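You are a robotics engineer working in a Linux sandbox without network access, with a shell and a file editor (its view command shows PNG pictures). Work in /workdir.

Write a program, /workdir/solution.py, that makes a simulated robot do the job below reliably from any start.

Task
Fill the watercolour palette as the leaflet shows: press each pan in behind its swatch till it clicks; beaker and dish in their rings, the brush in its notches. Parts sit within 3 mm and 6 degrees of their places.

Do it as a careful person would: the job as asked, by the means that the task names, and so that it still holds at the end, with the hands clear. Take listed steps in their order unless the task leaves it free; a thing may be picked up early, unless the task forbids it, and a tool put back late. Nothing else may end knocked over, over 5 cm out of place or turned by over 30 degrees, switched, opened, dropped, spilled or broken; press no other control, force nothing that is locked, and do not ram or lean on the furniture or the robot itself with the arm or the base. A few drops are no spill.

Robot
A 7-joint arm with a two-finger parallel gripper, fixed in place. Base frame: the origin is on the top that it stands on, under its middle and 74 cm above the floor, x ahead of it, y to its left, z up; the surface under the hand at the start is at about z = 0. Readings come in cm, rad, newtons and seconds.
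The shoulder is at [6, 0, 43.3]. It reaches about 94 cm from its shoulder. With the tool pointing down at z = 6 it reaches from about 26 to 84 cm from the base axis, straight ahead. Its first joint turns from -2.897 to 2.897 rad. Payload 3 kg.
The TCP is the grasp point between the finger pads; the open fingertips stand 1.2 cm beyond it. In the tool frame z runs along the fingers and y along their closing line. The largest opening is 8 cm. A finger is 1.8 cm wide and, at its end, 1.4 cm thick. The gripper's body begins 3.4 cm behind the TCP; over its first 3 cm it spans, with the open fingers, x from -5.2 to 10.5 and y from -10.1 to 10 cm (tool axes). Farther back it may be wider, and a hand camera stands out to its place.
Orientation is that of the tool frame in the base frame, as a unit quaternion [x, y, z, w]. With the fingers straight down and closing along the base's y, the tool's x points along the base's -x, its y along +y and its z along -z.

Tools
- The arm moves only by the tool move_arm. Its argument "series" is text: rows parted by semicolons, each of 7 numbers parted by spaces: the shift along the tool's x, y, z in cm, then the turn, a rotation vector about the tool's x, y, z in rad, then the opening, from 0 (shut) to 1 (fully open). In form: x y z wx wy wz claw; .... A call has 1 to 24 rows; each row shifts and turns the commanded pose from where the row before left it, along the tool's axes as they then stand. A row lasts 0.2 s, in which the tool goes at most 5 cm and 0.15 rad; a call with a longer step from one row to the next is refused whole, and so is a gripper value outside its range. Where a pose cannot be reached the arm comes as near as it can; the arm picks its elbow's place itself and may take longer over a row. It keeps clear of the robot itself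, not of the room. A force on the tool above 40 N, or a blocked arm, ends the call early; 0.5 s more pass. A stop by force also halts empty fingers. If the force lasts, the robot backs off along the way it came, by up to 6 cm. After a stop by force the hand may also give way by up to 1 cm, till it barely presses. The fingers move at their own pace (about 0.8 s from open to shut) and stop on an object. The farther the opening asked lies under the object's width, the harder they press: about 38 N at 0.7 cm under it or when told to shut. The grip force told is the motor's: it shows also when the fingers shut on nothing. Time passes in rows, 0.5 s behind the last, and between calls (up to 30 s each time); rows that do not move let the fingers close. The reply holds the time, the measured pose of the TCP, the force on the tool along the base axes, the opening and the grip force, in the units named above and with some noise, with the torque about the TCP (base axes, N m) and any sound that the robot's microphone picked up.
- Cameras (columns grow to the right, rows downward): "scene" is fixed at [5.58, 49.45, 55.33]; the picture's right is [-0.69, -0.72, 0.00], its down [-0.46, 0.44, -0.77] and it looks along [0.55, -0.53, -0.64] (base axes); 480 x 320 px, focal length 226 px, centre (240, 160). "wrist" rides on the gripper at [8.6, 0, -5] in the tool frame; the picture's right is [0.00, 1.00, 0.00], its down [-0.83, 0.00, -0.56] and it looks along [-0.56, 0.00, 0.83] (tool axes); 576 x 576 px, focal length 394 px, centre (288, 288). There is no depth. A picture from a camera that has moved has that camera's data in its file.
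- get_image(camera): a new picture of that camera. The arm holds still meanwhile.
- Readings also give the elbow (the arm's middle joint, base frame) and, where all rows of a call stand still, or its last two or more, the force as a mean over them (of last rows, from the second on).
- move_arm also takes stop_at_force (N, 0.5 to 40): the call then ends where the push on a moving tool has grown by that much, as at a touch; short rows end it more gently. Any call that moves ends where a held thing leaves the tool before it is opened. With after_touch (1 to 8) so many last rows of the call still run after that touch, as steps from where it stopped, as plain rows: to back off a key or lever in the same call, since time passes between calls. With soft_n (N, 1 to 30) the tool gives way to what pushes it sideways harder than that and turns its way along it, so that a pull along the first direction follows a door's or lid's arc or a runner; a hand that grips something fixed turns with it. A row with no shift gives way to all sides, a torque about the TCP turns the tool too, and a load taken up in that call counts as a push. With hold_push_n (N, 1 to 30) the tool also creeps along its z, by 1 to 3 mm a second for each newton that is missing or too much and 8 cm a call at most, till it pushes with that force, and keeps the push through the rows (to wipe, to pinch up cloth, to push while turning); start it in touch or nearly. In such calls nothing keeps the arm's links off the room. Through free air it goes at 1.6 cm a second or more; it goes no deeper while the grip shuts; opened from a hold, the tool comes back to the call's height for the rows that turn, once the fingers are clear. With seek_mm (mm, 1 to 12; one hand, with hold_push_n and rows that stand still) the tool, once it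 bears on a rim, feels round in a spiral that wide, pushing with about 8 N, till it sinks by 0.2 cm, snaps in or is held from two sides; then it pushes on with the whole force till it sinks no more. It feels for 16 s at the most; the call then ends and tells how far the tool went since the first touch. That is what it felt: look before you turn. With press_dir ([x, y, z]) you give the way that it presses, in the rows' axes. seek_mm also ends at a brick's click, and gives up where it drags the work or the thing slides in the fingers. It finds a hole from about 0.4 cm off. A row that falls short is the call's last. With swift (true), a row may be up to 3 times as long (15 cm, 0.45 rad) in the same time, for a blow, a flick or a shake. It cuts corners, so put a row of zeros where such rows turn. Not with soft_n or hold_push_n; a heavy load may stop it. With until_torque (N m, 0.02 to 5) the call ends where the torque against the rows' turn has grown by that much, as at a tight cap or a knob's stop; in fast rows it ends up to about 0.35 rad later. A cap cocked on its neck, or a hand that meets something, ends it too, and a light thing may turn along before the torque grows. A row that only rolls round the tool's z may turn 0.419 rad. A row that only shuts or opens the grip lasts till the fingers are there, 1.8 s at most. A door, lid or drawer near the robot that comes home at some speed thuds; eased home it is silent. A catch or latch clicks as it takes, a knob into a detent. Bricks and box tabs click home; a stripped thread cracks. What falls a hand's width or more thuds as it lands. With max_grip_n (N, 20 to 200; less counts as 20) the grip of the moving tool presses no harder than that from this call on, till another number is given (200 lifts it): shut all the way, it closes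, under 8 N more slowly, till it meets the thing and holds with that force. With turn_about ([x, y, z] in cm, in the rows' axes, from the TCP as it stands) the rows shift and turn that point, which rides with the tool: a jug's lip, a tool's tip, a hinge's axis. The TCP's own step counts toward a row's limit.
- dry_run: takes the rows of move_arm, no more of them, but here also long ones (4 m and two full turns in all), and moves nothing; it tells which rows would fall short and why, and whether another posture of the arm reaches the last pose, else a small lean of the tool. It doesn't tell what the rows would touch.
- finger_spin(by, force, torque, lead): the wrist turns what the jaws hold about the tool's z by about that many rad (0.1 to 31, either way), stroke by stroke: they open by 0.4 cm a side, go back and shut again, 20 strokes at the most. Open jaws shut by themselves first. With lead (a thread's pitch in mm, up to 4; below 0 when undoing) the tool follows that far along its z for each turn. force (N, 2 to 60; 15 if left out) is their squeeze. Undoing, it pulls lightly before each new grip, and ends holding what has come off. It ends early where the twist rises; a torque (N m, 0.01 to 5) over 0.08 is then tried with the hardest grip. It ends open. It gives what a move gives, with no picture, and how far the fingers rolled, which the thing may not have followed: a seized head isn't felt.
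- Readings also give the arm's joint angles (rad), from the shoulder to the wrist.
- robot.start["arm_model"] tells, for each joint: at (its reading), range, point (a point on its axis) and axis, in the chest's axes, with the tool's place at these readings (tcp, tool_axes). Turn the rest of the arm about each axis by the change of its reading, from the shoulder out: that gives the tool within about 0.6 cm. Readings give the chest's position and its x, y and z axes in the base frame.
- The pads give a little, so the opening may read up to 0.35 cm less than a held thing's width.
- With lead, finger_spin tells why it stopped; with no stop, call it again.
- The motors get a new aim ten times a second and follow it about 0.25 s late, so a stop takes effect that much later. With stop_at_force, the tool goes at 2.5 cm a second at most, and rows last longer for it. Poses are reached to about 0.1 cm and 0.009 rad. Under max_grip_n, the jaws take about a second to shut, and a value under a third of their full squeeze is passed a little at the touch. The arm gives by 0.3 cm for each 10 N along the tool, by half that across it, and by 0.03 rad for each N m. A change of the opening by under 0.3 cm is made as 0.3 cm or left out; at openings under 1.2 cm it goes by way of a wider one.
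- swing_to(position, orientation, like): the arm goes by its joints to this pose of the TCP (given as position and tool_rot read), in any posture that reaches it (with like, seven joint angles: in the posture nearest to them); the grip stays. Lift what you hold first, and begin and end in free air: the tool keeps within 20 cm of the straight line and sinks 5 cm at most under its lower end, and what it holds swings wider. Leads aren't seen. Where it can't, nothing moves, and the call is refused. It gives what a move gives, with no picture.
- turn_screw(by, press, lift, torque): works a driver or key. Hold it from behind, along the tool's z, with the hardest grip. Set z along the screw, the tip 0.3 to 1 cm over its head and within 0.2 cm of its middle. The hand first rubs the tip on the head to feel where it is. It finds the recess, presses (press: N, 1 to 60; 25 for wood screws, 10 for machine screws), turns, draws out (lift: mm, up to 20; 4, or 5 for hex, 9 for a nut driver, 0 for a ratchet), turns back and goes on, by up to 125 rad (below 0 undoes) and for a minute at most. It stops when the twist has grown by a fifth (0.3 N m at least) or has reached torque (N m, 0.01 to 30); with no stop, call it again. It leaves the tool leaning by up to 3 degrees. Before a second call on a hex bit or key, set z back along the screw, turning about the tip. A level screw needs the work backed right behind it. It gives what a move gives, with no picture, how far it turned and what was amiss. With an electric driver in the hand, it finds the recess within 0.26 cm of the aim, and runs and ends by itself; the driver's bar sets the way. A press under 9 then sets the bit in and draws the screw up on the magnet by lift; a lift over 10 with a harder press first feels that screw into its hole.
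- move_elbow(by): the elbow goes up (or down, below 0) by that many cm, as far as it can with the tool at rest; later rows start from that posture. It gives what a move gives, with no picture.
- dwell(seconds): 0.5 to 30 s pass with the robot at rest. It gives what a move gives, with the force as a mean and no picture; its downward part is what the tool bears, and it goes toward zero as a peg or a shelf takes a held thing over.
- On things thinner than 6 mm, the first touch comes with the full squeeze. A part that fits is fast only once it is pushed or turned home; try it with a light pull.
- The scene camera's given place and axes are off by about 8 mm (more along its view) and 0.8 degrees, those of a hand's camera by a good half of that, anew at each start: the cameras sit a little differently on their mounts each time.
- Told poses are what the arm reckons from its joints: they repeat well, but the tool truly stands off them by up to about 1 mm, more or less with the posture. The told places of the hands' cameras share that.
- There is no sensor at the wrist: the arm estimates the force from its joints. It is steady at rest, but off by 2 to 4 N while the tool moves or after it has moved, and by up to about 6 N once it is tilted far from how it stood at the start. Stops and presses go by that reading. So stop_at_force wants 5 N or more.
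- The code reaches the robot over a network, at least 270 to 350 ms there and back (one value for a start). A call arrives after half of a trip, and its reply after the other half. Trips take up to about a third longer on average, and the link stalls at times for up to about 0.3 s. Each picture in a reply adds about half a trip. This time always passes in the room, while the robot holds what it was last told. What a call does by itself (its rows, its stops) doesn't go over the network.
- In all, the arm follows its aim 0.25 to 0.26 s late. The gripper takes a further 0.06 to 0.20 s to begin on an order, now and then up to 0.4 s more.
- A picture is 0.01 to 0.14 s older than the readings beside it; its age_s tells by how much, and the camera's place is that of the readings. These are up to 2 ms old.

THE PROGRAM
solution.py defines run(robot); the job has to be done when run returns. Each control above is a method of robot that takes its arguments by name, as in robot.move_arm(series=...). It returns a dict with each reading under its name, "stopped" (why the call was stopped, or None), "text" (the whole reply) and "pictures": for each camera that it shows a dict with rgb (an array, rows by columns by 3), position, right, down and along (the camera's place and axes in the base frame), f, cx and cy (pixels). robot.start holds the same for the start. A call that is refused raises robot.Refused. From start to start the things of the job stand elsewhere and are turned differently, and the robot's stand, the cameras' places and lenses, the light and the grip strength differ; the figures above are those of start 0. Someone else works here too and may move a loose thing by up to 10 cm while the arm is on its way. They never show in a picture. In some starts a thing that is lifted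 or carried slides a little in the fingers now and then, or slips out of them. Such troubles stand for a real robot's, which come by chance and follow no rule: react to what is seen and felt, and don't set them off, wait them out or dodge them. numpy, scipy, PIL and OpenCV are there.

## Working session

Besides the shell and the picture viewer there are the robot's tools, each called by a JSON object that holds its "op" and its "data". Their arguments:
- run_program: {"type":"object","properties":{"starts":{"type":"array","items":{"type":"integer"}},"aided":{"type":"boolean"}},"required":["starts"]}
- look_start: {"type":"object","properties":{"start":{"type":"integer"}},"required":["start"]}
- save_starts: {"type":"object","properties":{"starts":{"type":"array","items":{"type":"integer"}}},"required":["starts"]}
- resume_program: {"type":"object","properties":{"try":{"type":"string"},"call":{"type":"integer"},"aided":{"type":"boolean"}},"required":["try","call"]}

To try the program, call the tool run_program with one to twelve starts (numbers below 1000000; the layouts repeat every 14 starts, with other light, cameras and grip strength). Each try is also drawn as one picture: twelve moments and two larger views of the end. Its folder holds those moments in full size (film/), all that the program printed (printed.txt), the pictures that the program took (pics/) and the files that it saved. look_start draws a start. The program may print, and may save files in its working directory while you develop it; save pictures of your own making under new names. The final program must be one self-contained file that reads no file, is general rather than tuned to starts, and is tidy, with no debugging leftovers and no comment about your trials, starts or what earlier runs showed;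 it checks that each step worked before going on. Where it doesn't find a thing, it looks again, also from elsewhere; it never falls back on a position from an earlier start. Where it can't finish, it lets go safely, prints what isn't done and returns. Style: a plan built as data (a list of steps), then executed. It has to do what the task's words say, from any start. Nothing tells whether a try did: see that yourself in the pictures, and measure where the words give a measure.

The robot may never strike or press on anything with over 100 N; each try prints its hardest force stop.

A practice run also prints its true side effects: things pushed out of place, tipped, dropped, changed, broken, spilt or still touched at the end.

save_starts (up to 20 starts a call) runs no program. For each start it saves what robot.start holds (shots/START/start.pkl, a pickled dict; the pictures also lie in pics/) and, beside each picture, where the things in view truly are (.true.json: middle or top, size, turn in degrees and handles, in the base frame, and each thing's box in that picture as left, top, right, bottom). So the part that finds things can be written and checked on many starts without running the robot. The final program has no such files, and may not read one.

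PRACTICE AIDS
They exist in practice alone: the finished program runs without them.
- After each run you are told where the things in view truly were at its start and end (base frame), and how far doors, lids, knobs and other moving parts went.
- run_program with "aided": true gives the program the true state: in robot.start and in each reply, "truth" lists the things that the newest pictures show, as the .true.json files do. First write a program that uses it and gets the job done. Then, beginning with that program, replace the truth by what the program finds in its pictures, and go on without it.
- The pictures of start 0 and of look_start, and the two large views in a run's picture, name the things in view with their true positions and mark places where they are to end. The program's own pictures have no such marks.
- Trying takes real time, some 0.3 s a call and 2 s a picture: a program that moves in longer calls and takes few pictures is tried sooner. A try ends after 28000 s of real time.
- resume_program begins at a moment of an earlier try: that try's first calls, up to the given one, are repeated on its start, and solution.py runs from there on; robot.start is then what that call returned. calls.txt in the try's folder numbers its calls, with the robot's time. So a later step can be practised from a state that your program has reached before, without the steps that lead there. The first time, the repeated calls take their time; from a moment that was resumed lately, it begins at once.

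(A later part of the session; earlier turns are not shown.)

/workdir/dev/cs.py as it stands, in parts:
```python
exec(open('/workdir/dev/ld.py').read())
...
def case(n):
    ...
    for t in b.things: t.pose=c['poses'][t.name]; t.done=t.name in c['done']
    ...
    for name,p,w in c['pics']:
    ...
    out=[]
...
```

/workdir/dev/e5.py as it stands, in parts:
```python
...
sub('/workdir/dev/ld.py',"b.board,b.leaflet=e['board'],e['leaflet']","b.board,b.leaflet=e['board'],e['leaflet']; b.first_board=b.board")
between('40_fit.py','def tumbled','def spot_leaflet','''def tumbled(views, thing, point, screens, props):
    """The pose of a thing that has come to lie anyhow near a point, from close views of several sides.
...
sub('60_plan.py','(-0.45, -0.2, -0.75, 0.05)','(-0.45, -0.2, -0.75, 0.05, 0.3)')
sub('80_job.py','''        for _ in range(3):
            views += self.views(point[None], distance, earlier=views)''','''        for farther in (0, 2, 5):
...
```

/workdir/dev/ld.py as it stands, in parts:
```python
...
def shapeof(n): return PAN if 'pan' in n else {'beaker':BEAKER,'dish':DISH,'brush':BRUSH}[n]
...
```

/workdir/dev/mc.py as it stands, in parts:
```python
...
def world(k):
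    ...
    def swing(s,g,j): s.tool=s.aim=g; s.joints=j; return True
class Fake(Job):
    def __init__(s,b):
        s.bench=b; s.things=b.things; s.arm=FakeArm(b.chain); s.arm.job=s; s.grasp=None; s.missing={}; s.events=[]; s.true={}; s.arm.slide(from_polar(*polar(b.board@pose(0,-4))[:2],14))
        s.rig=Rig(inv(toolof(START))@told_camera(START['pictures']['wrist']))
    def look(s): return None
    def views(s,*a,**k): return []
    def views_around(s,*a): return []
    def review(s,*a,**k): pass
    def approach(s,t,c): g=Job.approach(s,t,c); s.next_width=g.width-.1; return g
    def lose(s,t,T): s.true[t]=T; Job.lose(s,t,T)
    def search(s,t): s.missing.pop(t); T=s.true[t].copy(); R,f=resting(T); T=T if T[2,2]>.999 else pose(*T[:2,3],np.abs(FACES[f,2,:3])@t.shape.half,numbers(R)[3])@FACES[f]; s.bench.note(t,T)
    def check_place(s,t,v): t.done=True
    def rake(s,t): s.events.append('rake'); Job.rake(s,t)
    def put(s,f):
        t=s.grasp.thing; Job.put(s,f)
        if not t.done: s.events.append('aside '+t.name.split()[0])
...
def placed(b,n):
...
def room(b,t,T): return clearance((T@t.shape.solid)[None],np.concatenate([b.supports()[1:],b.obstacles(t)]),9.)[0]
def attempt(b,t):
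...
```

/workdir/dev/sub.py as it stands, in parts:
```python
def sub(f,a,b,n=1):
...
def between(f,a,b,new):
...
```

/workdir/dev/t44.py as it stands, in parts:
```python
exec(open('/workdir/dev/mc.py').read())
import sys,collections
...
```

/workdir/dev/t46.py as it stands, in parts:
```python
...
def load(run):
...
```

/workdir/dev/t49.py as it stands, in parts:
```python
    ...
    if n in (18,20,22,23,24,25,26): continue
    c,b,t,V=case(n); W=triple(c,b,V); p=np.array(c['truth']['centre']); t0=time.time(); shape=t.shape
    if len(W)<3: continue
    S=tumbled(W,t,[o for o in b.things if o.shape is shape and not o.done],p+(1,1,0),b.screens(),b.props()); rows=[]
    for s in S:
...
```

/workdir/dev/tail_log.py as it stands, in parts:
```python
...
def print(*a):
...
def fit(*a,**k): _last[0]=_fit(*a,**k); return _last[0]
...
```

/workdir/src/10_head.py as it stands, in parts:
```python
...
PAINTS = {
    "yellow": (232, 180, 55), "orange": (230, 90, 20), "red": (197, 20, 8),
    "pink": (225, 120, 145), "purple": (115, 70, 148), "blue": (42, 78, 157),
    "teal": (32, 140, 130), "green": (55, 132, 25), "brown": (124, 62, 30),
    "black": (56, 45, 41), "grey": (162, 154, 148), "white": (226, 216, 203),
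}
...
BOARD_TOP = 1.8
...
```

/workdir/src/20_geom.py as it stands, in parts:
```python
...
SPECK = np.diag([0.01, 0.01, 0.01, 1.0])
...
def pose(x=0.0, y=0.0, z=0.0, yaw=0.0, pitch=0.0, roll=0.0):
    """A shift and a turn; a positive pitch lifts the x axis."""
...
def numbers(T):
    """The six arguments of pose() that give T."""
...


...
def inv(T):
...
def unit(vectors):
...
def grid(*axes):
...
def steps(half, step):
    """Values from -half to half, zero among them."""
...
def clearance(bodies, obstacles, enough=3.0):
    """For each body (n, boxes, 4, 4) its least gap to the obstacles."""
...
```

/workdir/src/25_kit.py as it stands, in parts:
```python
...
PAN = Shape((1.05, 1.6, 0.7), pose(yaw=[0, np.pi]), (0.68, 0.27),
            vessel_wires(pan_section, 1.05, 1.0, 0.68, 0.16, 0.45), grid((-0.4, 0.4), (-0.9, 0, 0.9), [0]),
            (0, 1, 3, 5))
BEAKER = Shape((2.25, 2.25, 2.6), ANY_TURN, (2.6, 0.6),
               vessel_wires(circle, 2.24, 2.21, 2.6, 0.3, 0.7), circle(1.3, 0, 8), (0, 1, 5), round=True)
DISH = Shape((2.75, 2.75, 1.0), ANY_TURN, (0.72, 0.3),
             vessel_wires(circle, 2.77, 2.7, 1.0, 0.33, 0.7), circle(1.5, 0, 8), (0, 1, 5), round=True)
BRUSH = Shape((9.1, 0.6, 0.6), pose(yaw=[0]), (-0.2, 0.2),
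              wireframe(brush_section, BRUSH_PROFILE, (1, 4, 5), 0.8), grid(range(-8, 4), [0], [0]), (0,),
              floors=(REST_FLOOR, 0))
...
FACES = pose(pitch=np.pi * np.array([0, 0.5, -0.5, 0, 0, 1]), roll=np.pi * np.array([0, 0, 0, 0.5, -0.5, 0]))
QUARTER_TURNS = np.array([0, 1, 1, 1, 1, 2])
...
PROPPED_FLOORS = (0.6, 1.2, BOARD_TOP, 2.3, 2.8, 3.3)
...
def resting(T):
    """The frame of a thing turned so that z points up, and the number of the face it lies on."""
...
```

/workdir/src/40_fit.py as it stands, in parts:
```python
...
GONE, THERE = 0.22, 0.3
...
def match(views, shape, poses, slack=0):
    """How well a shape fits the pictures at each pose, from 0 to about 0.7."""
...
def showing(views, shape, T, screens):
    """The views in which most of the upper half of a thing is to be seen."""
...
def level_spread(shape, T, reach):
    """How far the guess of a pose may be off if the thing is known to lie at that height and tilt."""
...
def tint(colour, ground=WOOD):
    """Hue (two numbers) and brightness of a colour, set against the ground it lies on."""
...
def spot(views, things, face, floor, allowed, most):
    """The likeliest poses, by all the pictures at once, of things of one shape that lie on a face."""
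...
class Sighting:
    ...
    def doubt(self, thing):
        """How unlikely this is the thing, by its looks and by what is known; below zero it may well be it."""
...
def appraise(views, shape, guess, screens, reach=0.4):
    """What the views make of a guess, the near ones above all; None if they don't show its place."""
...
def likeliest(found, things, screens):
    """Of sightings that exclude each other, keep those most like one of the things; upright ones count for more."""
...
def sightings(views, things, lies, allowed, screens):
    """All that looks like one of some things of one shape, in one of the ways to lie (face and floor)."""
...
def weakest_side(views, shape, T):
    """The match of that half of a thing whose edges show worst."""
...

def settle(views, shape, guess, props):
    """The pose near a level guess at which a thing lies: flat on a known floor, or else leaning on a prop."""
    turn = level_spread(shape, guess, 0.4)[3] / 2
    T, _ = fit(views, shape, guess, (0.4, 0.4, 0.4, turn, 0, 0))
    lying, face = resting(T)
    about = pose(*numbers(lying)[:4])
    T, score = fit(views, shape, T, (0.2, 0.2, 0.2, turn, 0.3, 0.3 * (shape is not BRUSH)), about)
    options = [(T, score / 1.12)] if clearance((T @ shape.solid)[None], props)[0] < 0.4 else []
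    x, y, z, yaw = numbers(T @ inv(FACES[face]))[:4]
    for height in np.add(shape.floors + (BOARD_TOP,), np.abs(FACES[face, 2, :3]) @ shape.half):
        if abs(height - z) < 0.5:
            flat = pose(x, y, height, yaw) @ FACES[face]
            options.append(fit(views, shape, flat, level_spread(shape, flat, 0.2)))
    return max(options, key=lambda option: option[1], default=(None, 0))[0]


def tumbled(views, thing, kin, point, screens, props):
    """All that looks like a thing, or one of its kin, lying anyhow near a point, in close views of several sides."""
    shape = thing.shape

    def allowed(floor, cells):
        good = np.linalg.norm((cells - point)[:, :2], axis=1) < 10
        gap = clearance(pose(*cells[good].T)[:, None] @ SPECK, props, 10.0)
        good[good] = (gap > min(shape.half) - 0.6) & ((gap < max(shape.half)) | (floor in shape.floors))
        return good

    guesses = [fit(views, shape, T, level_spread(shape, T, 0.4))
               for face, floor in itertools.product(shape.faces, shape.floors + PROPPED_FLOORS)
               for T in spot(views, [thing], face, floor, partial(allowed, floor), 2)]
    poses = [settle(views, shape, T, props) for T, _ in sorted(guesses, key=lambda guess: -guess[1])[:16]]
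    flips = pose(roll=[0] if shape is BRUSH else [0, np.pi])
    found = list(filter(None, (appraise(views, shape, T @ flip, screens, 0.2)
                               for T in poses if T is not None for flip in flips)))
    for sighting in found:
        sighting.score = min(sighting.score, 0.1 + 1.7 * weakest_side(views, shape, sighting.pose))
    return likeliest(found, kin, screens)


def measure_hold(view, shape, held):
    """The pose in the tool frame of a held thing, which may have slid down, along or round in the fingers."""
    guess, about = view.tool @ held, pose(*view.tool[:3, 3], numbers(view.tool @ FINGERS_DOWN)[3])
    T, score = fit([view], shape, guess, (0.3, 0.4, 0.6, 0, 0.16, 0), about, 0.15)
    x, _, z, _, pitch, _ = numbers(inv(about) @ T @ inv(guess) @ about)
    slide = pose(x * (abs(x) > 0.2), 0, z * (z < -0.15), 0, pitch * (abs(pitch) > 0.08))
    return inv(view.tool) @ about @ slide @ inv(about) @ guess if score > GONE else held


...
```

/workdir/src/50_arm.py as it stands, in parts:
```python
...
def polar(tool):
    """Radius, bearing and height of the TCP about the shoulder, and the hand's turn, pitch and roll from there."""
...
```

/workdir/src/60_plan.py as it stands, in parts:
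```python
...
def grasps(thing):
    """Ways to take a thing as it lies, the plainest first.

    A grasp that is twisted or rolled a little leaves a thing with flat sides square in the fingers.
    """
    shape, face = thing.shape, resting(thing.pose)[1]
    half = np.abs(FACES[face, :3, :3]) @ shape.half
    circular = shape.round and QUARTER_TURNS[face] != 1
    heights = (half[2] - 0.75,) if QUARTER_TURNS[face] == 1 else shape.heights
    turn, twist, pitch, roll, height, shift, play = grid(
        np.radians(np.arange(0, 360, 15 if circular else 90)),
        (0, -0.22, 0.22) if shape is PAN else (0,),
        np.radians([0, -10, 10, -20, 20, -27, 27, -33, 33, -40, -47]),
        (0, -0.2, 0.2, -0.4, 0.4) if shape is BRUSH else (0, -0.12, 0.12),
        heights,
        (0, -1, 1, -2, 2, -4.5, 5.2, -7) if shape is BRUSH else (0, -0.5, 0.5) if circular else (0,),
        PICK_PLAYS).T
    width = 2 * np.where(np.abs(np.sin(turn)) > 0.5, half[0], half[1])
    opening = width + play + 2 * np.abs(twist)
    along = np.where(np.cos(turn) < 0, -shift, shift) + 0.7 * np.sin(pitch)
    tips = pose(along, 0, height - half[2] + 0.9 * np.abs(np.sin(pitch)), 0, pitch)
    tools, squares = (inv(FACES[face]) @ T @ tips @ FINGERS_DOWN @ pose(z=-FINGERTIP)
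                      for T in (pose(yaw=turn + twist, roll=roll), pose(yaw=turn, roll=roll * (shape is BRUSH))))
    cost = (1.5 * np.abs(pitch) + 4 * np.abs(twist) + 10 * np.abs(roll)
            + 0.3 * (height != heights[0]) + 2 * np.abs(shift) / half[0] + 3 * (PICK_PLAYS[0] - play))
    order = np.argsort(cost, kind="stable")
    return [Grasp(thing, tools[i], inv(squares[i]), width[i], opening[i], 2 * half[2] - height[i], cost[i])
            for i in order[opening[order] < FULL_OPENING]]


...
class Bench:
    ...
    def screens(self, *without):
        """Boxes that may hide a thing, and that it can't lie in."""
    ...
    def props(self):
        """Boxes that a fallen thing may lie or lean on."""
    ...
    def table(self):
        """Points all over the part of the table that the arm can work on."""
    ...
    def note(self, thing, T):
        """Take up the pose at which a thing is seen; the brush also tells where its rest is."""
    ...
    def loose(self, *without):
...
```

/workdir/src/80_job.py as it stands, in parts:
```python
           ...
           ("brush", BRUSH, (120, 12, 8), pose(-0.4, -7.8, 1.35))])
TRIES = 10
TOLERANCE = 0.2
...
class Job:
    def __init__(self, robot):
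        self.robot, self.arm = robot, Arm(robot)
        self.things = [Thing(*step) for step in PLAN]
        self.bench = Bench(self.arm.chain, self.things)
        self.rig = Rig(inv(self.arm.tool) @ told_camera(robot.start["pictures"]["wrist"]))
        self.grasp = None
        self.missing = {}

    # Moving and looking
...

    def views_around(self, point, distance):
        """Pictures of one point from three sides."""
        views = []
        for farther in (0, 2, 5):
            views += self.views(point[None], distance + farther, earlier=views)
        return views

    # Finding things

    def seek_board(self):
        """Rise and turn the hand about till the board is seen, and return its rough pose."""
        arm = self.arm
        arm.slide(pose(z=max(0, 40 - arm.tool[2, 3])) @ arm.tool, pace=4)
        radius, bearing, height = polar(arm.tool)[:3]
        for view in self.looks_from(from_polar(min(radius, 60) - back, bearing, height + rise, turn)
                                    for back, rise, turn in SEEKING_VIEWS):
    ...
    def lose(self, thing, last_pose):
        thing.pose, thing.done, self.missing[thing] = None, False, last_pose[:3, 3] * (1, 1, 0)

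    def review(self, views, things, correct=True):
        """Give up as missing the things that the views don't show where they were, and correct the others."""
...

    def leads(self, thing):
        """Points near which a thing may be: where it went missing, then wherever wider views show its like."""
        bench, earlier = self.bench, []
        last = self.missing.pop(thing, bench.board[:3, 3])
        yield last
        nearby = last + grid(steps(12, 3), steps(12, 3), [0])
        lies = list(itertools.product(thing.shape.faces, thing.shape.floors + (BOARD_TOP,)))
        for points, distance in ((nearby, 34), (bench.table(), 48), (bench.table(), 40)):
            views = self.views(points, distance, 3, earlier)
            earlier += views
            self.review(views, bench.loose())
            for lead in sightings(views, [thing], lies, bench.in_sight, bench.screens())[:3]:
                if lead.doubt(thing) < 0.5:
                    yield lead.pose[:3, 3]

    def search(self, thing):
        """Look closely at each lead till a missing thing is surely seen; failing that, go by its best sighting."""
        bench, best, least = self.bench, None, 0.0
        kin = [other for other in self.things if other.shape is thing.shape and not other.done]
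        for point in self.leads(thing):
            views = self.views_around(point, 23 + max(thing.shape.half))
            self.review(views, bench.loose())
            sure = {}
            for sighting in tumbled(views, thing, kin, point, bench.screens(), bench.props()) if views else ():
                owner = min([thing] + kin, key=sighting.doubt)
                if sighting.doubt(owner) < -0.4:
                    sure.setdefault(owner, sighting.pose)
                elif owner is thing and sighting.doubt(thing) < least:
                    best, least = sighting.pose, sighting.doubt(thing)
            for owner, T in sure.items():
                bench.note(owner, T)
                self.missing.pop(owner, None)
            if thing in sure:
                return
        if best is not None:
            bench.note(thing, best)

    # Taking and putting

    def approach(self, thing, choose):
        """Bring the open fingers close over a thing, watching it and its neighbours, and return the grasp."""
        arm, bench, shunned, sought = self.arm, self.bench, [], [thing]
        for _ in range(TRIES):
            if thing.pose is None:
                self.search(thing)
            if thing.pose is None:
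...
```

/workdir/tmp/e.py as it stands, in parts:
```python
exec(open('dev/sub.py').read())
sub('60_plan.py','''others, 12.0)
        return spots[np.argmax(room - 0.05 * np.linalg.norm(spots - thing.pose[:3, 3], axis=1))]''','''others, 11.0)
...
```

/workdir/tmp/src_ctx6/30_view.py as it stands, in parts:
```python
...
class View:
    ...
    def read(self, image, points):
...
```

```bash
cd /workdir && cat > dev/t57.py <<'EOF'
exec(open('/workdir/dev/cs.py').read())
c,b,t,W=case(88); p=np.array(c['truth']['centre']); shape=PAN; props=b.props()
G=pose(*p,np.radians(c['truth']['yaw']))
best=max((fit(W,PAN,pose(*p,y)@pose(roll=np.radians(70)),(.2,.2,.2,.2,.2,.2)) for y in np.arange(0,6.28,.4)),key=lambda r:r[1]); T=best[0]
s=appraise(W,PAN,T,b.screens(),.2); print('true',best[1],numbers(T),s and (s.score,s.tint,s.doubt(t),tint(PAINTS['white'])),weakest_side(W,PAN,T),clearance((T@PAN.solid)[None],props),clearance((T@PAN.solid)[None],b.screens()))
def allowed(floor, cells):
    good = np.linalg.norm((cells - p)[:, :2], axis=1) < 10
    gap = clearance(pose(*cells[good].T)[:, None] @ SPECK, props, 10.0)
    good[good] = (gap > min(shape.half) - 0.6) & ((gap < max(shape.half)) | (floor in shape.floors))
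    return good
g=[(face,floor,*fit(W, shape, T, level_spread(shape, T, 0.4))) for face, floor in itertools.product(shape.faces, shape.floors + PROPPED_FLOORS) for T in spot(W, [t], face, floor, partial(allowed, floor), 2)]
for k,(face,floor,U,v) in enumerate(sorted(g,key=lambda x:-x[3])):
    e=np.linalg.norm(U[:3,3]-p)
    if e<2.5:
        S=settle(W,PAN,U,props); print(k,face,floor,round(v,2),round(e,2),S is not None and (np.linalg.norm(S[:3,3]-p).round(2),np.degrees(np.arccos(S[2,2])).round(),match(W,PAN,S[None]).round(2)))
print(len(g),np.round(sorted([x[3] for x in g])[::-1][:17],2))
EOF
OMP_NUM_THREADS=1 python dev/t57.py
```

```text
true 0.2607580780793801 [55.18   9.6    3.04  -2.576  0.162  0.721] (np.float64(0.2876035561042991), array([0.334, 0.152, 0.235], dtype=float32), np.float64(0.7646795789885653), array([0.197, 0.26 , 0.294], dtype=float32)) 0.20436630325598848 [-0.5] [-0.5]
19 1 1.8 0.22 0.32 (np.float64(0.05), np.float64(106.0), array([0.4]))
20 5 2.3 0.21 0.04 (np.float64(0.21), np.float64(173.0), array([0.26]))
27 1 2.3 0.19 0.39 (np.float64(0.08), np.float64(75.0), array([0.42]))
29 0 2.3 0.18 0.08 (np.float64(0.3), np.float64(14.0), array([0.24]))
35 3 1.2 0.15 0.52 (np.float64(0.62), np.float64(94.0), array([0.3]))
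36 [0.32 0.3  0.3  0.29 0.28 0.28 0.28 0.26 0.26 0.25 0.25 0.25 0.24 0.24 0.23 0.23 0.23]
```

```bash
cd /workdir && cat > tmp/edit.py <<'EOF'
exec(open('dev/sub.py').read())
between('40_fit.py','def settle(','def measure_hold','''def settle(views, shape, guess, props):
    """The pose near a level guess at which a thing lies, flat on a floor or leaning on a prop, and its match."""
    turn = level_spread(shape, guess, 0.4)[3]
    T, _ = fit(views, shape, guess, (0.4, 0.4, 0.4, turn, 0, 0))
    lying, face = resting(T)
    about = pose(*numbers(lying)[:4])
    T, score = fit(views, shape, T, (0.2, 0.2, 0.2, turn / 2, 0.3, 0.3 * (shape is not BRUSH)), about)
    options = [(T, score / 1.12)] if clearance((T @ shape.solid)[None], props)[0] < 0.4 else []
    x, y, z, yaw = numbers(T @ inv(FACES[face]))[:4]
    for height in np.add(shape.floors + (BOARD_TOP,), np.abs(FACES[face, 2, :3]) @ shape.half):
        if abs(height - z) < 0.5:
            flat = pose(x, y, height, yaw) @ FACES[face]
            options.append(fit(views, shape, flat, level_spread(shape, flat, 0.2)))
    return max(options, key=lambda option: option[1], default=(T, 0))


def tumbled(views, thing, kin, point, screens, props):
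    """All that looks like a thing, or one of its kin, lying anyhow near a point, in close views of several sides."""
    shape = thing.shape

    def allowed(floor, cells):
        good = np.linalg.norm((cells - point)[:, :2], axis=1) < 11
        gap = clearance(pose(*cells[good].T)[:, None] @ SPECK, props, 10.0)
        good[good] = (gap > min(shape.half) - 0.6) & ((gap < max(shape.half)) | (floor in shape.floors))
        return good

    poses = [settle(views, shape, T, props)
             for face, floor in itertools.product(shape.faces, shape.floors + PROPPED_FLOORS)
             for T in spot(views, [thing], face, floor, partial(allowed, floor), 3)]
    flips = pose(roll=[0] if shape is BRUSH else [0, np.pi])
    found = list(filter(None, (appraise(views, shape, T @ flip, screens, 0.2) for T, score in poses
                               if score > GONE and len(showing(views, shape, T, screens)) > 1 for flip in flips)))
    for sighting in found:
        sighting.score = min(sighting.score, 0.1 + 1.7 * weakest_side(views, shape, sighting.pose))
    return likeliest(found, kin, screens)


''')
between('80_job.py','    def leads(self, thing):','    # Taking and putting','''    def leads(self, thing):
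        """Points near which a thing may be: where it went missing, and wherever wider views show its like."""
        bench, earlier = self.bench, []
        last = self.last_seen.setdefault(thing, bench.board[:3, 3])
        nearby = last + grid(steps(12, 3), steps(12, 3), [0])
        lies = list(itertools.product(thing.shape.faces, thing.shape.floors + (BOARD_TOP,)))
        for points, distance in ((nearby, 34), (bench.table(), 48), (bench.table(), 40)):
            yield last
            views = self.views(points, distance, 3, earlier)
            earlier += views
            self.review(views, bench.loose())
            for lead in sightings(views, [thing], lies, bench.in_sight, bench.screens())[:3]:
                if lead.doubt(thing) < 0.5:
                    yield lead.pose[:3, 3]

    def search(self, thing):
        """Look closely at each lead till a thing is surely seen; failing that, go by a sighting where it was lost."""
        bench, earlier, best, least = self.bench, [], None, 0.0
        kin = [other for other in self.things if other.shape is thing.shape and not other.done]
        self.missing.discard(thing)
        for point in self.leads(thing):
            views = self.views_around(point, 23 + max(thing.shape.half), earlier)
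            earlier += views
            self.review(views, bench.loose())
            sure = {}
            for sighting in tumbled(views, thing, kin, point, bench.screens(), bench.props()) if views else ():
                owner = min([thing] + kin, key=sighting.doubt)
                if sighting.doubt(owner) < -0.4:
                    sure.setdefault(owner, sighting.pose)
                elif owner is thing and point is self.last_seen[thing] and sighting.doubt(thing) < least:
                    best, least = sighting.pose, sighting.doubt(thing)
            for owner, T in sure.items():
                bench.note(owner, T)
                self.missing.discard(owner)
            if thing in sure:
                return
        if best is not None:
            bench.note(thing, best)

''')
between('80_job.py','    def views_around(','    # Finding things','''    def views_around(self, point, distance, earlier=()):
        """Pictures of one point from three sides."""
        views = []
        for farther in (0, 2, 5):
            views += self.views(point[None], distance + farther, earlier=[*earlier, *views])
        return views

''')
sub('80_job.py','''        thing.pose, thing.done, self.missing[thing] = None, False, last_pose[:3, 3] * (1, 1, 0)
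''','''        thing.pose, thing.done, self.last_seen[thing] = None, False, last_pose[:3, 3] * (1, 1, 0)
        self.missing.add(thing)
''')
sub('80_job.py','        self.missing = {}\n','        self.missing, self.last_seen = set(), {}  # the things yet to be searched for, and where each was lost\n')
sub('60_plan.py','''    heights = (half[2] - 0.75,) if QUARTER_TURNS[face] == 1 else shape.heights
''','''    on_side = (half[2] - 0.75, half[2] - 0.3 if shape.round else 2 * half[2] - 0.8)
    heights = on_side if QUARTER_TURNS[face] == 1 else shape.heights
''')
sub('dev/mc.py','s.missing={};','s.missing=set(); s.last_seen={};'); sub('dev/mc.py','s.missing.pop(t);','s.missing.discard(t);')
EOF
python tmp/edit.py && dev/build.sh log && grep -n "missing" src/80_job.py | cut -c1-140; sed -i "s/W=triple(c,b,V); p=np.array(c\['truth'\]\['centre'\]); t0/W=V if 'aim' in c else triple(c,b,V); p=np.array(c['truth']['centre']); t0/; s/p+(1,1,0),b.screens/c.get('aim',p+(1,1,0)),b.screens/" dev/t49.py; export OMP_NUM_THREADS=1; (python dev/t49.py 0 > tmp/o1 2>&1 &  python dev/t49.py 1 > tmp/o2 2>&1; wait) ; cat tmp/o1 tmp/o2; cat dev/t44.py
```

```text
1761 solution.py
27:        self.missing, self.last_seen = set(), {}  # the things yet to be searched for, and where each was lost
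159:        self.missing.add(thing)
162:        """Give up as missing the things that the views don't show where they were, and correct the others."""
171:        """Points near which a thing may be: where it went missing, and wherever wider views show its like."""
189:        self.missing.discard(thing)
203:                self.missing.discard(owner)
219:            for other in list(self.missing):
236:            if self.missing or np.abs(thing.pose @ grasp.tool - planned).max() > 0.6:
241:            if not self.missing and np.abs(thing.pose @ grasp.tool - planned).max() < 0.4:
273:        if self.missing or choose():
Still running in the background as job /tmp/bash_jobs.1000/c25d0e79e816 (pid 7667).
```

```bash
cd /workdir; J=/tmp/bash_jobs.1000/c25d0e79e816; ls $J; cat $J/rc 2>/dev/null; pgrep -fa t49; tail -n +14 $J/stdout | head -30; ls -la tmp/r49_*
```

```text
pid
stderr
stdout
waiter
-rw-r--r-- 1 agent agent 21193 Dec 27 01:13 tmp/r49_0.pkl
-rw-r--r-- 1 agent agent 30521 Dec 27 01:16 tmp/r49_1.pkl
```

```bash
cd /workdir && cat > dev/t50.py <<'EOF'
exec(open('/workdir/dev/ld.py').read())
R={**pickle.load(open('tmp/r49_0.pkl','rb')),**pickle.load(open('tmp/r49_1.pkl','rb'))}; fine=[]
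for n in sorted(R):
    r=R[n]; sh=shapeof(r['name']); good=lambda x:x['err']<.35 and (abs(x['tilt']-r['tilt'])<10 or sh is BRUSH)
    G,B=([x for x in r['rows'] if good(x)==k] for k in (True,False)); g,b=(min(L,key=lambda x:x['doubt'],default=None) for L in (G,B))
    f=lambda x:'-' if x is None else 'd%.2f s%.2f e%.1f t%.0f'%(x['doubt'],x['score'],x['err'],x['tilt'])
    if g and g['doubt']<-.5 and (not b or b['doubt']>-.25): fine.append(n)
    else: print(n,r['name'][:6],r['tilt'],'L%d'%r['lost'],f(g),'|',f(b))
print(len(fine),'fine of',len(R),'time',np.percentile([r['dt'] for r in R.values()],[50,90,100]).round())
EOF
for i in $(seq 56); do [ -f /tmp/bash_jobs.1000/c25d0e79e816/rc ] && break; sleep 10; done; cat /tmp/bash_jobs.1000/c25d0e79e816/rc
```

```text
0
```

```bash
cd /workdir && cat tmp/o1 tmp/o2; python dev/t50.py; cat dev/t44.py
```

```text
12 pink p 13 L1 d-0.75 s0.45 e0.1 t11 | d-0.26 s0.31 e5.7 t96
16 pink p 90 L1 d-0.43 s0.38 e0.1 t90 | d0.15 s0.29 e8.3 t98
17 blue p 13 L2 d-0.72 s0.47 e0.1 t13 | d-0.53 s0.40 e8.4 t91
21 black  180 L4 d-0.49 s0.41 e0.1 t180 | d-0.12 s0.31 e11.5 t81
27 grey p 3 L4 d-0.35 s0.44 e0.1 t2 | d-0.18 s0.36 e10.6 t0
28 white  0 L4 d-0.42 s0.36 e0.0 t0 | d0.16 s0.26 e7.2 t91
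29 beaker 90 L4 d-0.38 s0.55 e0.2 t90 | d0.65 s0.34 e10.2 t92
35 pink p 95 L1 d-0.79 s0.44 e0.1 t91 | d-0.50 s0.44 e9.6 t89
42 black  0 L1 d-1.07 s0.52 e0.0 t0 | d-0.56 s0.39 e1.3 t1
43 white  0 L1 d-0.06 s0.29 e0.1 t0 | d0.14 s0.31 e1.3 t177
48 dish 0 L2 d-1.13 s0.56 e0.0 t0 | d-0.32 s0.37 e10.7 t87
53 orange 168 L1 d-0.74 s0.48 e0.2 t169 | d-0.26 s0.36 e3.5 t1
67 yellow 0 L1 d-0.75 s0.44 e0.1 t0 | d-0.43 s0.44 e10.3 t172
69 orange 90 L1 d-0.50 s0.37 e0.1 t90 | d-0.23 s0.33 e18.2 t101
82 white  0 L1 d-0.42 s0.38 e0.1 t0 | -
83 black  0 L1 d-0.43 s0.39 e0.0 t0 | d-0.13 s0.34 e15.4 t90
86 white  0 L1 d-0.47 s0.38 e0.1 t0 | -
88 black  70 L1 - | d-0.49 s0.42 e0.0 t106
89 black  90 L1 d-0.14 s0.36 e0.1 t95 | d-0.07 s0.32 e6.0 t96
68 fine of 87 time [29. 51. 62.]
exec(open('/workdir/dev/mc.py').read())
import sys,collections
seed,N=int(sys.argv[1]),int(sys.argv[2]); only=[int(a) for a in sys.argv[3:]]; C=collections.defaultdict(list)
def case(n):
    rng=np.random.default_rng(n); k=n%14; b=world(k); i=rng.choice(15,p=np.r_[np.ones(12),3,2,2]/19); placed(b,i); t=b.things[i]
    face=rng.choice(t.shape.faces if t.shape is not DISH else (0,5)); h=np.abs(FACES[face,2,:3])@t.shape.half
    for _ in range(200):
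        p=t.pose[:2,3]+max(0,rng.uniform(-.2,1))*((b.board@t.place)[:2,3]-t.pose[:2,3])+rng.normal(0,2,2)
        for z in (0,BOARD_TOP+.01):
            T=pose(*p,z+h,rng.uniform(0,7))@FACES[face]; q=(inv(b.board)@T)[:2,3]
            if z and (abs(q[0])>14 or abs(q[1])>9.5): continue
            if room(b,t,T)>0: t.pose=T; return k,b,t,face,z>0
for n in only or range(seed,seed+N):
    c=case(n)
    if not c: continue
    k,b,t,face,on=c; T=t.pose; r0=room(b,t,T); ok,ev,dt=attempt(b,t); C[t.name.split()[-1],int(face),on].append(len(ev) if ok else -1)
    if not ok or 'short' in ev or len(ev)>3 or only: print(n,k,t.name,'face',face,'board' if on else '',ok,'r %.1f room %.1f'%(polar(T)[0],r0),(inv(b.board)@T)[:2,3].round(),ev[:3],len(ev),'%.0fs'%dt)
for k in sorted(C): print(k,dict(collections.Counter(C[k])))
```

```bash
cd /workdir && sed -i 's/^TRIES = 10/TRIES = 12/' src/80_job.py && cat > dev/t58.py <<'EOF'
exec(open('/workdir/dev/mc.py').read())
import sys,collections
seed,N=int(sys.argv[1]),int(sys.argv[2]); only=[int(a) for a in sys.argv[3:]]; C=collections.defaultdict(list)
def case(n):
    rng=np.random.default_rng(n); k=n%14; b=world(k); i=rng.choice(15,p=np.r_[np.ones(12),1.5,1.5,1.5]/16.5); placed(b,i); t=b.things[i]
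    face=rng.choice({PAN:(0,0,0,1,3,3,5),BEAKER:(0,1),DISH:(0,),BRUSH:(0,)}[t.shape]); h=np.abs(FACES[face,2,:3])@t.shape.half
    home=(b.board@t.place)[:2,3]; p=home+rng.uniform(0,14)*unit(t.pose[:2,3]-home)+rng.normal(0,2.5,2); yaw=rng.uniform(0,7)
    tilts=[(0,0)]+[rng.normal(0,.25,2)*((1,1) if t.shape is not BRUSH else (.4,0)) for _ in range(12)]; best=None
    for a in tilts:
        R=pose(yaw=yaw,pitch=a[0],roll=a[1])@FACES[face]; z0=np.abs(R[2,:3])@t.shape.half
        z=next(z for z in z0+np.arange(0,9,.1) if room(b,t,pose(*p,z)@R)>-.05)
        if best is None or z<best[0]-.01: best=z,R
    t.pose=pose(*p,best[0])@best[1]
    return (k,b,t,face) if best[0]-h<3.4 else None
for n in only or range(seed,seed+N):
    c=case(n)
    if not c: continue
    k,b,t,face=c; T=t.pose; ok,ev,dt=attempt(b,t); C[t.name.split()[-1],int(face)].append(len(ev) if ok else -1)
    if not ok or 'short' in ev or len(ev)>4 or only: print(n,k,t.name,'face',face,ok,'r %.0f'%polar(T)[0],(inv(b.board)@T)[:3,3].round(1),'lean %.0f'%np.degrees(np.arccos(resting(T)[0][2,2].clip(0,1))),ev[:2],len(ev))
for k in sorted(C): print(k,dict(collections.Counter(C[k])))
EOF
export OMP_NUM_THREADS=1; (timeout 560 python dev/t58.py 0 110 > tmp/o1 2>&1 &  timeout 560 python dev/t58.py 110 110 > tmp/o2 2>&1; wait) ; cat tmp/o1 tmp/o2 | cut -c1-170
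```

```text
Traceback (most recent call last):
  File "/workdir/src/80_job.py", line 401, in persist
    if action(*arguments):
       ~~~~~~^^^^^^^^^^^^
  File "/workdir/src/80_job.py", line 411, in step
    self.take(thing, partial(self.bench.choose_grasp, thing, True))
    ~~~~~~~~~^^^^^^^^^^^^^^^^^^^^^^^^^^^^^^^^^^^^^^^^^^^^^^^^^^^^^^
  File "/workdir/src/80_job.py", line 256, in take
    arm, grasp = self.arm, self.approach(thing, choose)
                           ~~~~~~~~~~~~~^^^^^^^^^^^^^^^
  File "<string>", line 26, in approach
  File "/workdir/src/80_job.py", line 232, in approach
    self.travel(hover)
    ~~~~~~~~~~~^^^^^^^
  File "/workdir/src/80_job.py", line 54, in travel
    with suppress(self.robot.Refused):
                  ^^^^^^^^^^
AttributeError: 'Fake' object has no attribute 'robot'

During handling of the above exception, another exception occurred:

Traceback (most recent call last):
  File "/workdir/dev/t58.py", line 18, in <module>
    k,b,t,face=c; T=t.pose; ok,ev,dt=attempt(b,t); C[t.name.split()[-1],int(face)].append(len(ev) if ok else -1)
                                     ~~~~~~~^^^^^
  File "<string>", line 44, in attempt
  File "/workdir/src/80_job.py", line 403, in persist
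    except (Trouble, self.robot.Refused) as trouble:
                     ^^^^^^^^^^
AttributeError: 'Fake' object has no attribute 'robot'
Traceback (most recent call last):
  File "/workdir/src/80_job.py", line 401, in persist
    if action(*arguments):
       ~~~~~~^^^^^^^^^^^^
  File "/workdir/src/80_job.py", line 411, in step
    self.take(thing, partial(self.bench.choose_grasp, thing, True))
    ~~~~~~~~~^^^^^^^^^^^^^^^^^^^^^^^^^^^^^^^^^^^^^^^^^^^^^^^^^^^^^^
  File "/workdir/src/80_job.py", line 256, in take
    arm, grasp = self.arm, self.approach(thing, choose)
                           ~~~~~~~~~~~~~^^^^^^^^^^^^^^^
  File "<string>", line 26, in approach
  File "/workdir/src/80_job.py", line 232, in approach
    self.travel(hover)
    ~~~~~~~~~~~^^^^^^^
  File "/workdir/src/80_job.py", line 54, in travel
    with suppress(self.robot.Refused):
                  ^^^^^^^^^^
AttributeError: 'Fake' object has no attribute 'robot'

During handling of the above exception, another exception occurred:

Traceback (most recent call last):
  File "/workdir/dev/t58.py", line 18, in <module>
    k,b,t,face=c; T=t.pose; ok,ev,dt=attempt(b,t); C[t.name.split()[-1],int(face)].append(len(ev) if ok else -1)
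                                     ~~~~~~~^^^^^
  File "<string>", line 44, in attempt
  File "/workdir/src/80_job.py", line 403, in persist
    except (Trouble, self.robot.Refused) as trouble:
                     ^^^^^^^^^^
AttributeError: 'Fake' object has no attribute 'robot'
```

```bash
cd /workdir && sed -i 's/^class Fake(Job):/class Fake(Job):\n    class robot:\n        class Refused(Exception): pass/' dev/mc.py && export OMP_NUM_THREADS=1; (timeout 560 python dev/t58.py 0 110 > tmp/o1 2>&1 &  timeout 560 python dev/t58.py 110 110 > tmp/o2 2>&1; wait) ; cat tmp/o1 tmp/o2 | cut -c1-150 | tail -70
```

```text
Traceback (most recent call last):
  File "/workdir/dev/t58.py", line 18, in <module>
    k,b,t,face=c; T=t.pose; ok,ev,dt=attempt(b,t); C[t.name.split()[-1],int(face)].append(len(ev) if ok else -1)
                                     ~~~~~~~^^^^^
  File "<string>", line 46, in attempt
  File "/workdir/src/80_job.py", line 401, in persist
    if action(*arguments):
       ~~~~~~^^^^^^^^^^^^
  File "/workdir/src/80_job.py", line 413, in step
    self.put(final=not askew)
    ~~~~~~~~^^^^^^^^^^^^^^^^^
TypeError: Fake.put() got an unexpected keyword argument 'final'
Traceback (most recent call last):
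  File "/workdir/dev/t58.py", line 18, in <module>
    k,b,t,face=c; T=t.pose; ok,ev,dt=attempt(b,t); C[t.name.split()[-1],int(face)].append(len(ev) if ok else -1)
                                     ~~~~~~~^^^^^
  File "<string>", line 46, in attempt
  File "/workdir/src/80_job.py", line 401, in persist
    if action(*arguments):
       ~~~~~~^^^^^^^^^^^^
  File "/workdir/src/80_job.py", line 413, in step
    self.put(final=not askew)
    ~~~~~~~~^^^^^^^^^^^^^^^^^
TypeError: Fake.put() got an unexpected keyword argument 'final'
```

```bash
cd /workdir && ls dev src && cat dev/mc.py && cat dev/t58.py
```

```text
dev:
base0.py
base1.py
build.sh
cal0.py
cases.py
cases2.py
cs.py
e1.py
e2.py
e3.py
e4.py
e5.py
exp1.py
kin1.py
ld.py
mc.py
moves.py
plantest.py
sub.py
sum.sh
t1.py
t10.py
t11.py
t12.py
t13.py
t14.py
t15.py
t16.py
t17.py
t18.py
t19.py
t2.py
t20.py
t21.py
t22.py
t23.py
t24.py
t25.py
t26.py
t27.py
t28.py
t29.py
t3.py
t30.py
t31.py
t32.py
t33.py
t34.py
t35.py
t36.py
t37.py
t38.py
t39.py
t4.py
t40.py
t41.py
t42.py
t43.py
t44.py
t45.py
t46.py
t47.py
t48.py
t49.py
t5.py
t50.py
t51.py
t52.py
t53.py
t54.py
t55.py
t56.py
t57.py
t58.py
t6.py
t7.py
t8.py
t9.py
tail_drop.py
tail_log.py
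tail_probe.py
tail_resume.py
tail_truth.py
tr.sh
u.py

src:
10_head.py
20_geom.py
25_kit.py
30_view.py
40_fit.py
50_arm.py
60_plan.py
80_job.py
exec(open('/workdir/dev/ld.py').read())
LAY=pickle.load(open('/workdir/tmp/layouts.pkl','rb')); START=pickle.load(open('/workdir/runs/019_start25/log.pkl','rb'))['start']
def world(k):
    L=LAY[k]; things=[Thing(*p) for p in PLAN]; b=Bench(Chain(START),things)
    b.board=b.first_board=tpose(L['palette board']); b.leaflet=tpose(L['leaflet'])@pose(0,-9.65,-13.3,roll=LEAFLET_LEAN)
    for t in things: b.note(t,tpose(L[NAMES[t.name]])); b.table_points.append(t.pose[:2,3])
    return b
class FakeArm:
    def __init__(s,chain): s.chain=chain; s.width=s.opening=8; s.stopped=None; s.push=0; s.clicks=0; s.job=None
    def slide(s,goal,opening=None,pace=2,**o):
        if o.get('stop_at_force')==7: goal=pose(z=.4)@goal; s.clicks=1
        j,ok=s.chain.solve(goal[None]); s.tool=s.aim=goal; s.joints=j[0]
        if not ok[0]: s.job.events.append('short')
        return True
    def grip(s,o): s.opening=o; s.width=o or s.job.next_width
    def reaches(s,g): return True
    def swing(s,g,j): s.tool=s.aim=g; s.joints=j; return True
class Fake(Job):
    class robot:
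        class Refused(Exception): pass
    def __init__(s,b):
        s.bench=b; s.things=b.things; s.arm=FakeArm(b.chain); s.arm.job=s; s.grasp=None; s.missing=set(); s.last_seen={}; s.events=[]; s.true={}; s.arm.slide(from_polar(*polar(b.board@pose(0,-4))[:2],14))
        s.rig=Rig(inv(toolof(START))@told_camera(START['pictures']['wrist']))
    def look(s): return None
    def views(s,*a,**k): return []
    def views_around(s,*a): return []
    def review(s,*a,**k): pass
    def approach(s,t,c): g=Job.approach(s,t,c); s.next_width=g.width-.1; return g
    def lose(s,t,T): s.true[t]=T; Job.lose(s,t,T)
    def search(s,t): s.missing.discard(t); T=s.true[t].copy(); R,f=resting(T); T=T if T[2,2]>.999 else pose(*T[:2,3],np.abs(FACES[f,2,:3])@t.shape.half,numbers(R)[3])@FACES[f]; s.bench.note(t,T)
    def check_place(s,t,v): t.done=True
    def rake(s,t): s.events.append('rake'); Job.rake(s,t)
    def put(s,f):
        t=s.grasp.thing; Job.put(s,f)
        if not t.done: s.events.append('aside '+t.name.split()[0])
follow_board=lambda v,b,s:b
_p=print
def print(*a):
    if a and str(a[0]).startswith('Trouble'): J.events.append(a[0][9:])
    else: _p(*a,flush=True)
def placed(b,n):
    for t in b.things[:n]: t.pose=b.board@t.place; t.done=True
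def room(b,t,T): return clearance((T@t.shape.solid)[None],np.concatenate([b.supports()[1:],b.obstacles(t)]),9.)[0]
def attempt(b,t):
    global J
    J=Fake(b); t0=time.time(); ok=J.persist(J.step,t); return ok,J.events,time.time()-t0
exec(open('/workdir/dev/mc.py').read())
import sys,collections
seed,N=int(sys.argv[1]),int(sys.argv[2]); only=[int(a) for a in sys.argv[3:]]; C=collections.defaultdict(list)
def case(n):
    rng=np.random.default_rng(n); k=n%14; b=world(k); i=rng.choice(15,p=np.r_[np.ones(12),1.5,1.5,1.5]/16.5); placed(b,i); t=b.things[i]
    face=rng.choice({PAN:(0,0,0,1,3,3,5),BEAKER:(0,1),DISH:(0,),BRUSH:(0,)}[t.shape]); h=np.abs(FACES[face,2,:3])@t.shape.half
    home=(b.board@t.place)[:2,3]; p=home+rng.uniform(0,14)*unit(t.pose[:2,3]-home)+rng.normal(0,2.5,2); yaw=rng.uniform(0,7)
    tilts=[(0,0)]+[rng.normal(0,.25,2)*((1,1) if t.shape is not BRUSH else (.4,0)) for _ in range(12)]; best=None
    for a in tilts:
        R=pose(yaw=yaw,pitch=a[0],roll=a[1])@FACES[face]; z0=np.abs(R[2,:3])@t.shape.half
        z=next(z for z in z0+np.arange(0,9,.1) if room(b,t,pose(*p,z)@R)>-.05)
        if best is None or z<best[0]-.01: best=z,R
    t.pose=pose(*p,best[0])@best[1]
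    return (k,b,t,face) if best[0]-h<3.4 else None
for n in only or range(seed,seed+N):
    c=case(n)
    if not c: continue
    k,b,t,face=c; T=t.pose; ok,ev,dt=attempt(b,t); C[t.name.split()[-1],int(face)].append(len(ev) if ok else -1)
    if not ok or 'short' in ev or len(ev)>4 or only: print(n,k,t.name,'face',face,ok,'r %.0f'%polar(T)[0],(inv(b.board)@T)[:3,3].round(1),'lean %.0f'%np.degrees(np.arccos(resting(T)[0][2,2].clip(0,1))),ev[:2],len(ev))
for k in sorted(C): print(k,dict(collections.Counter(C[k])))
```

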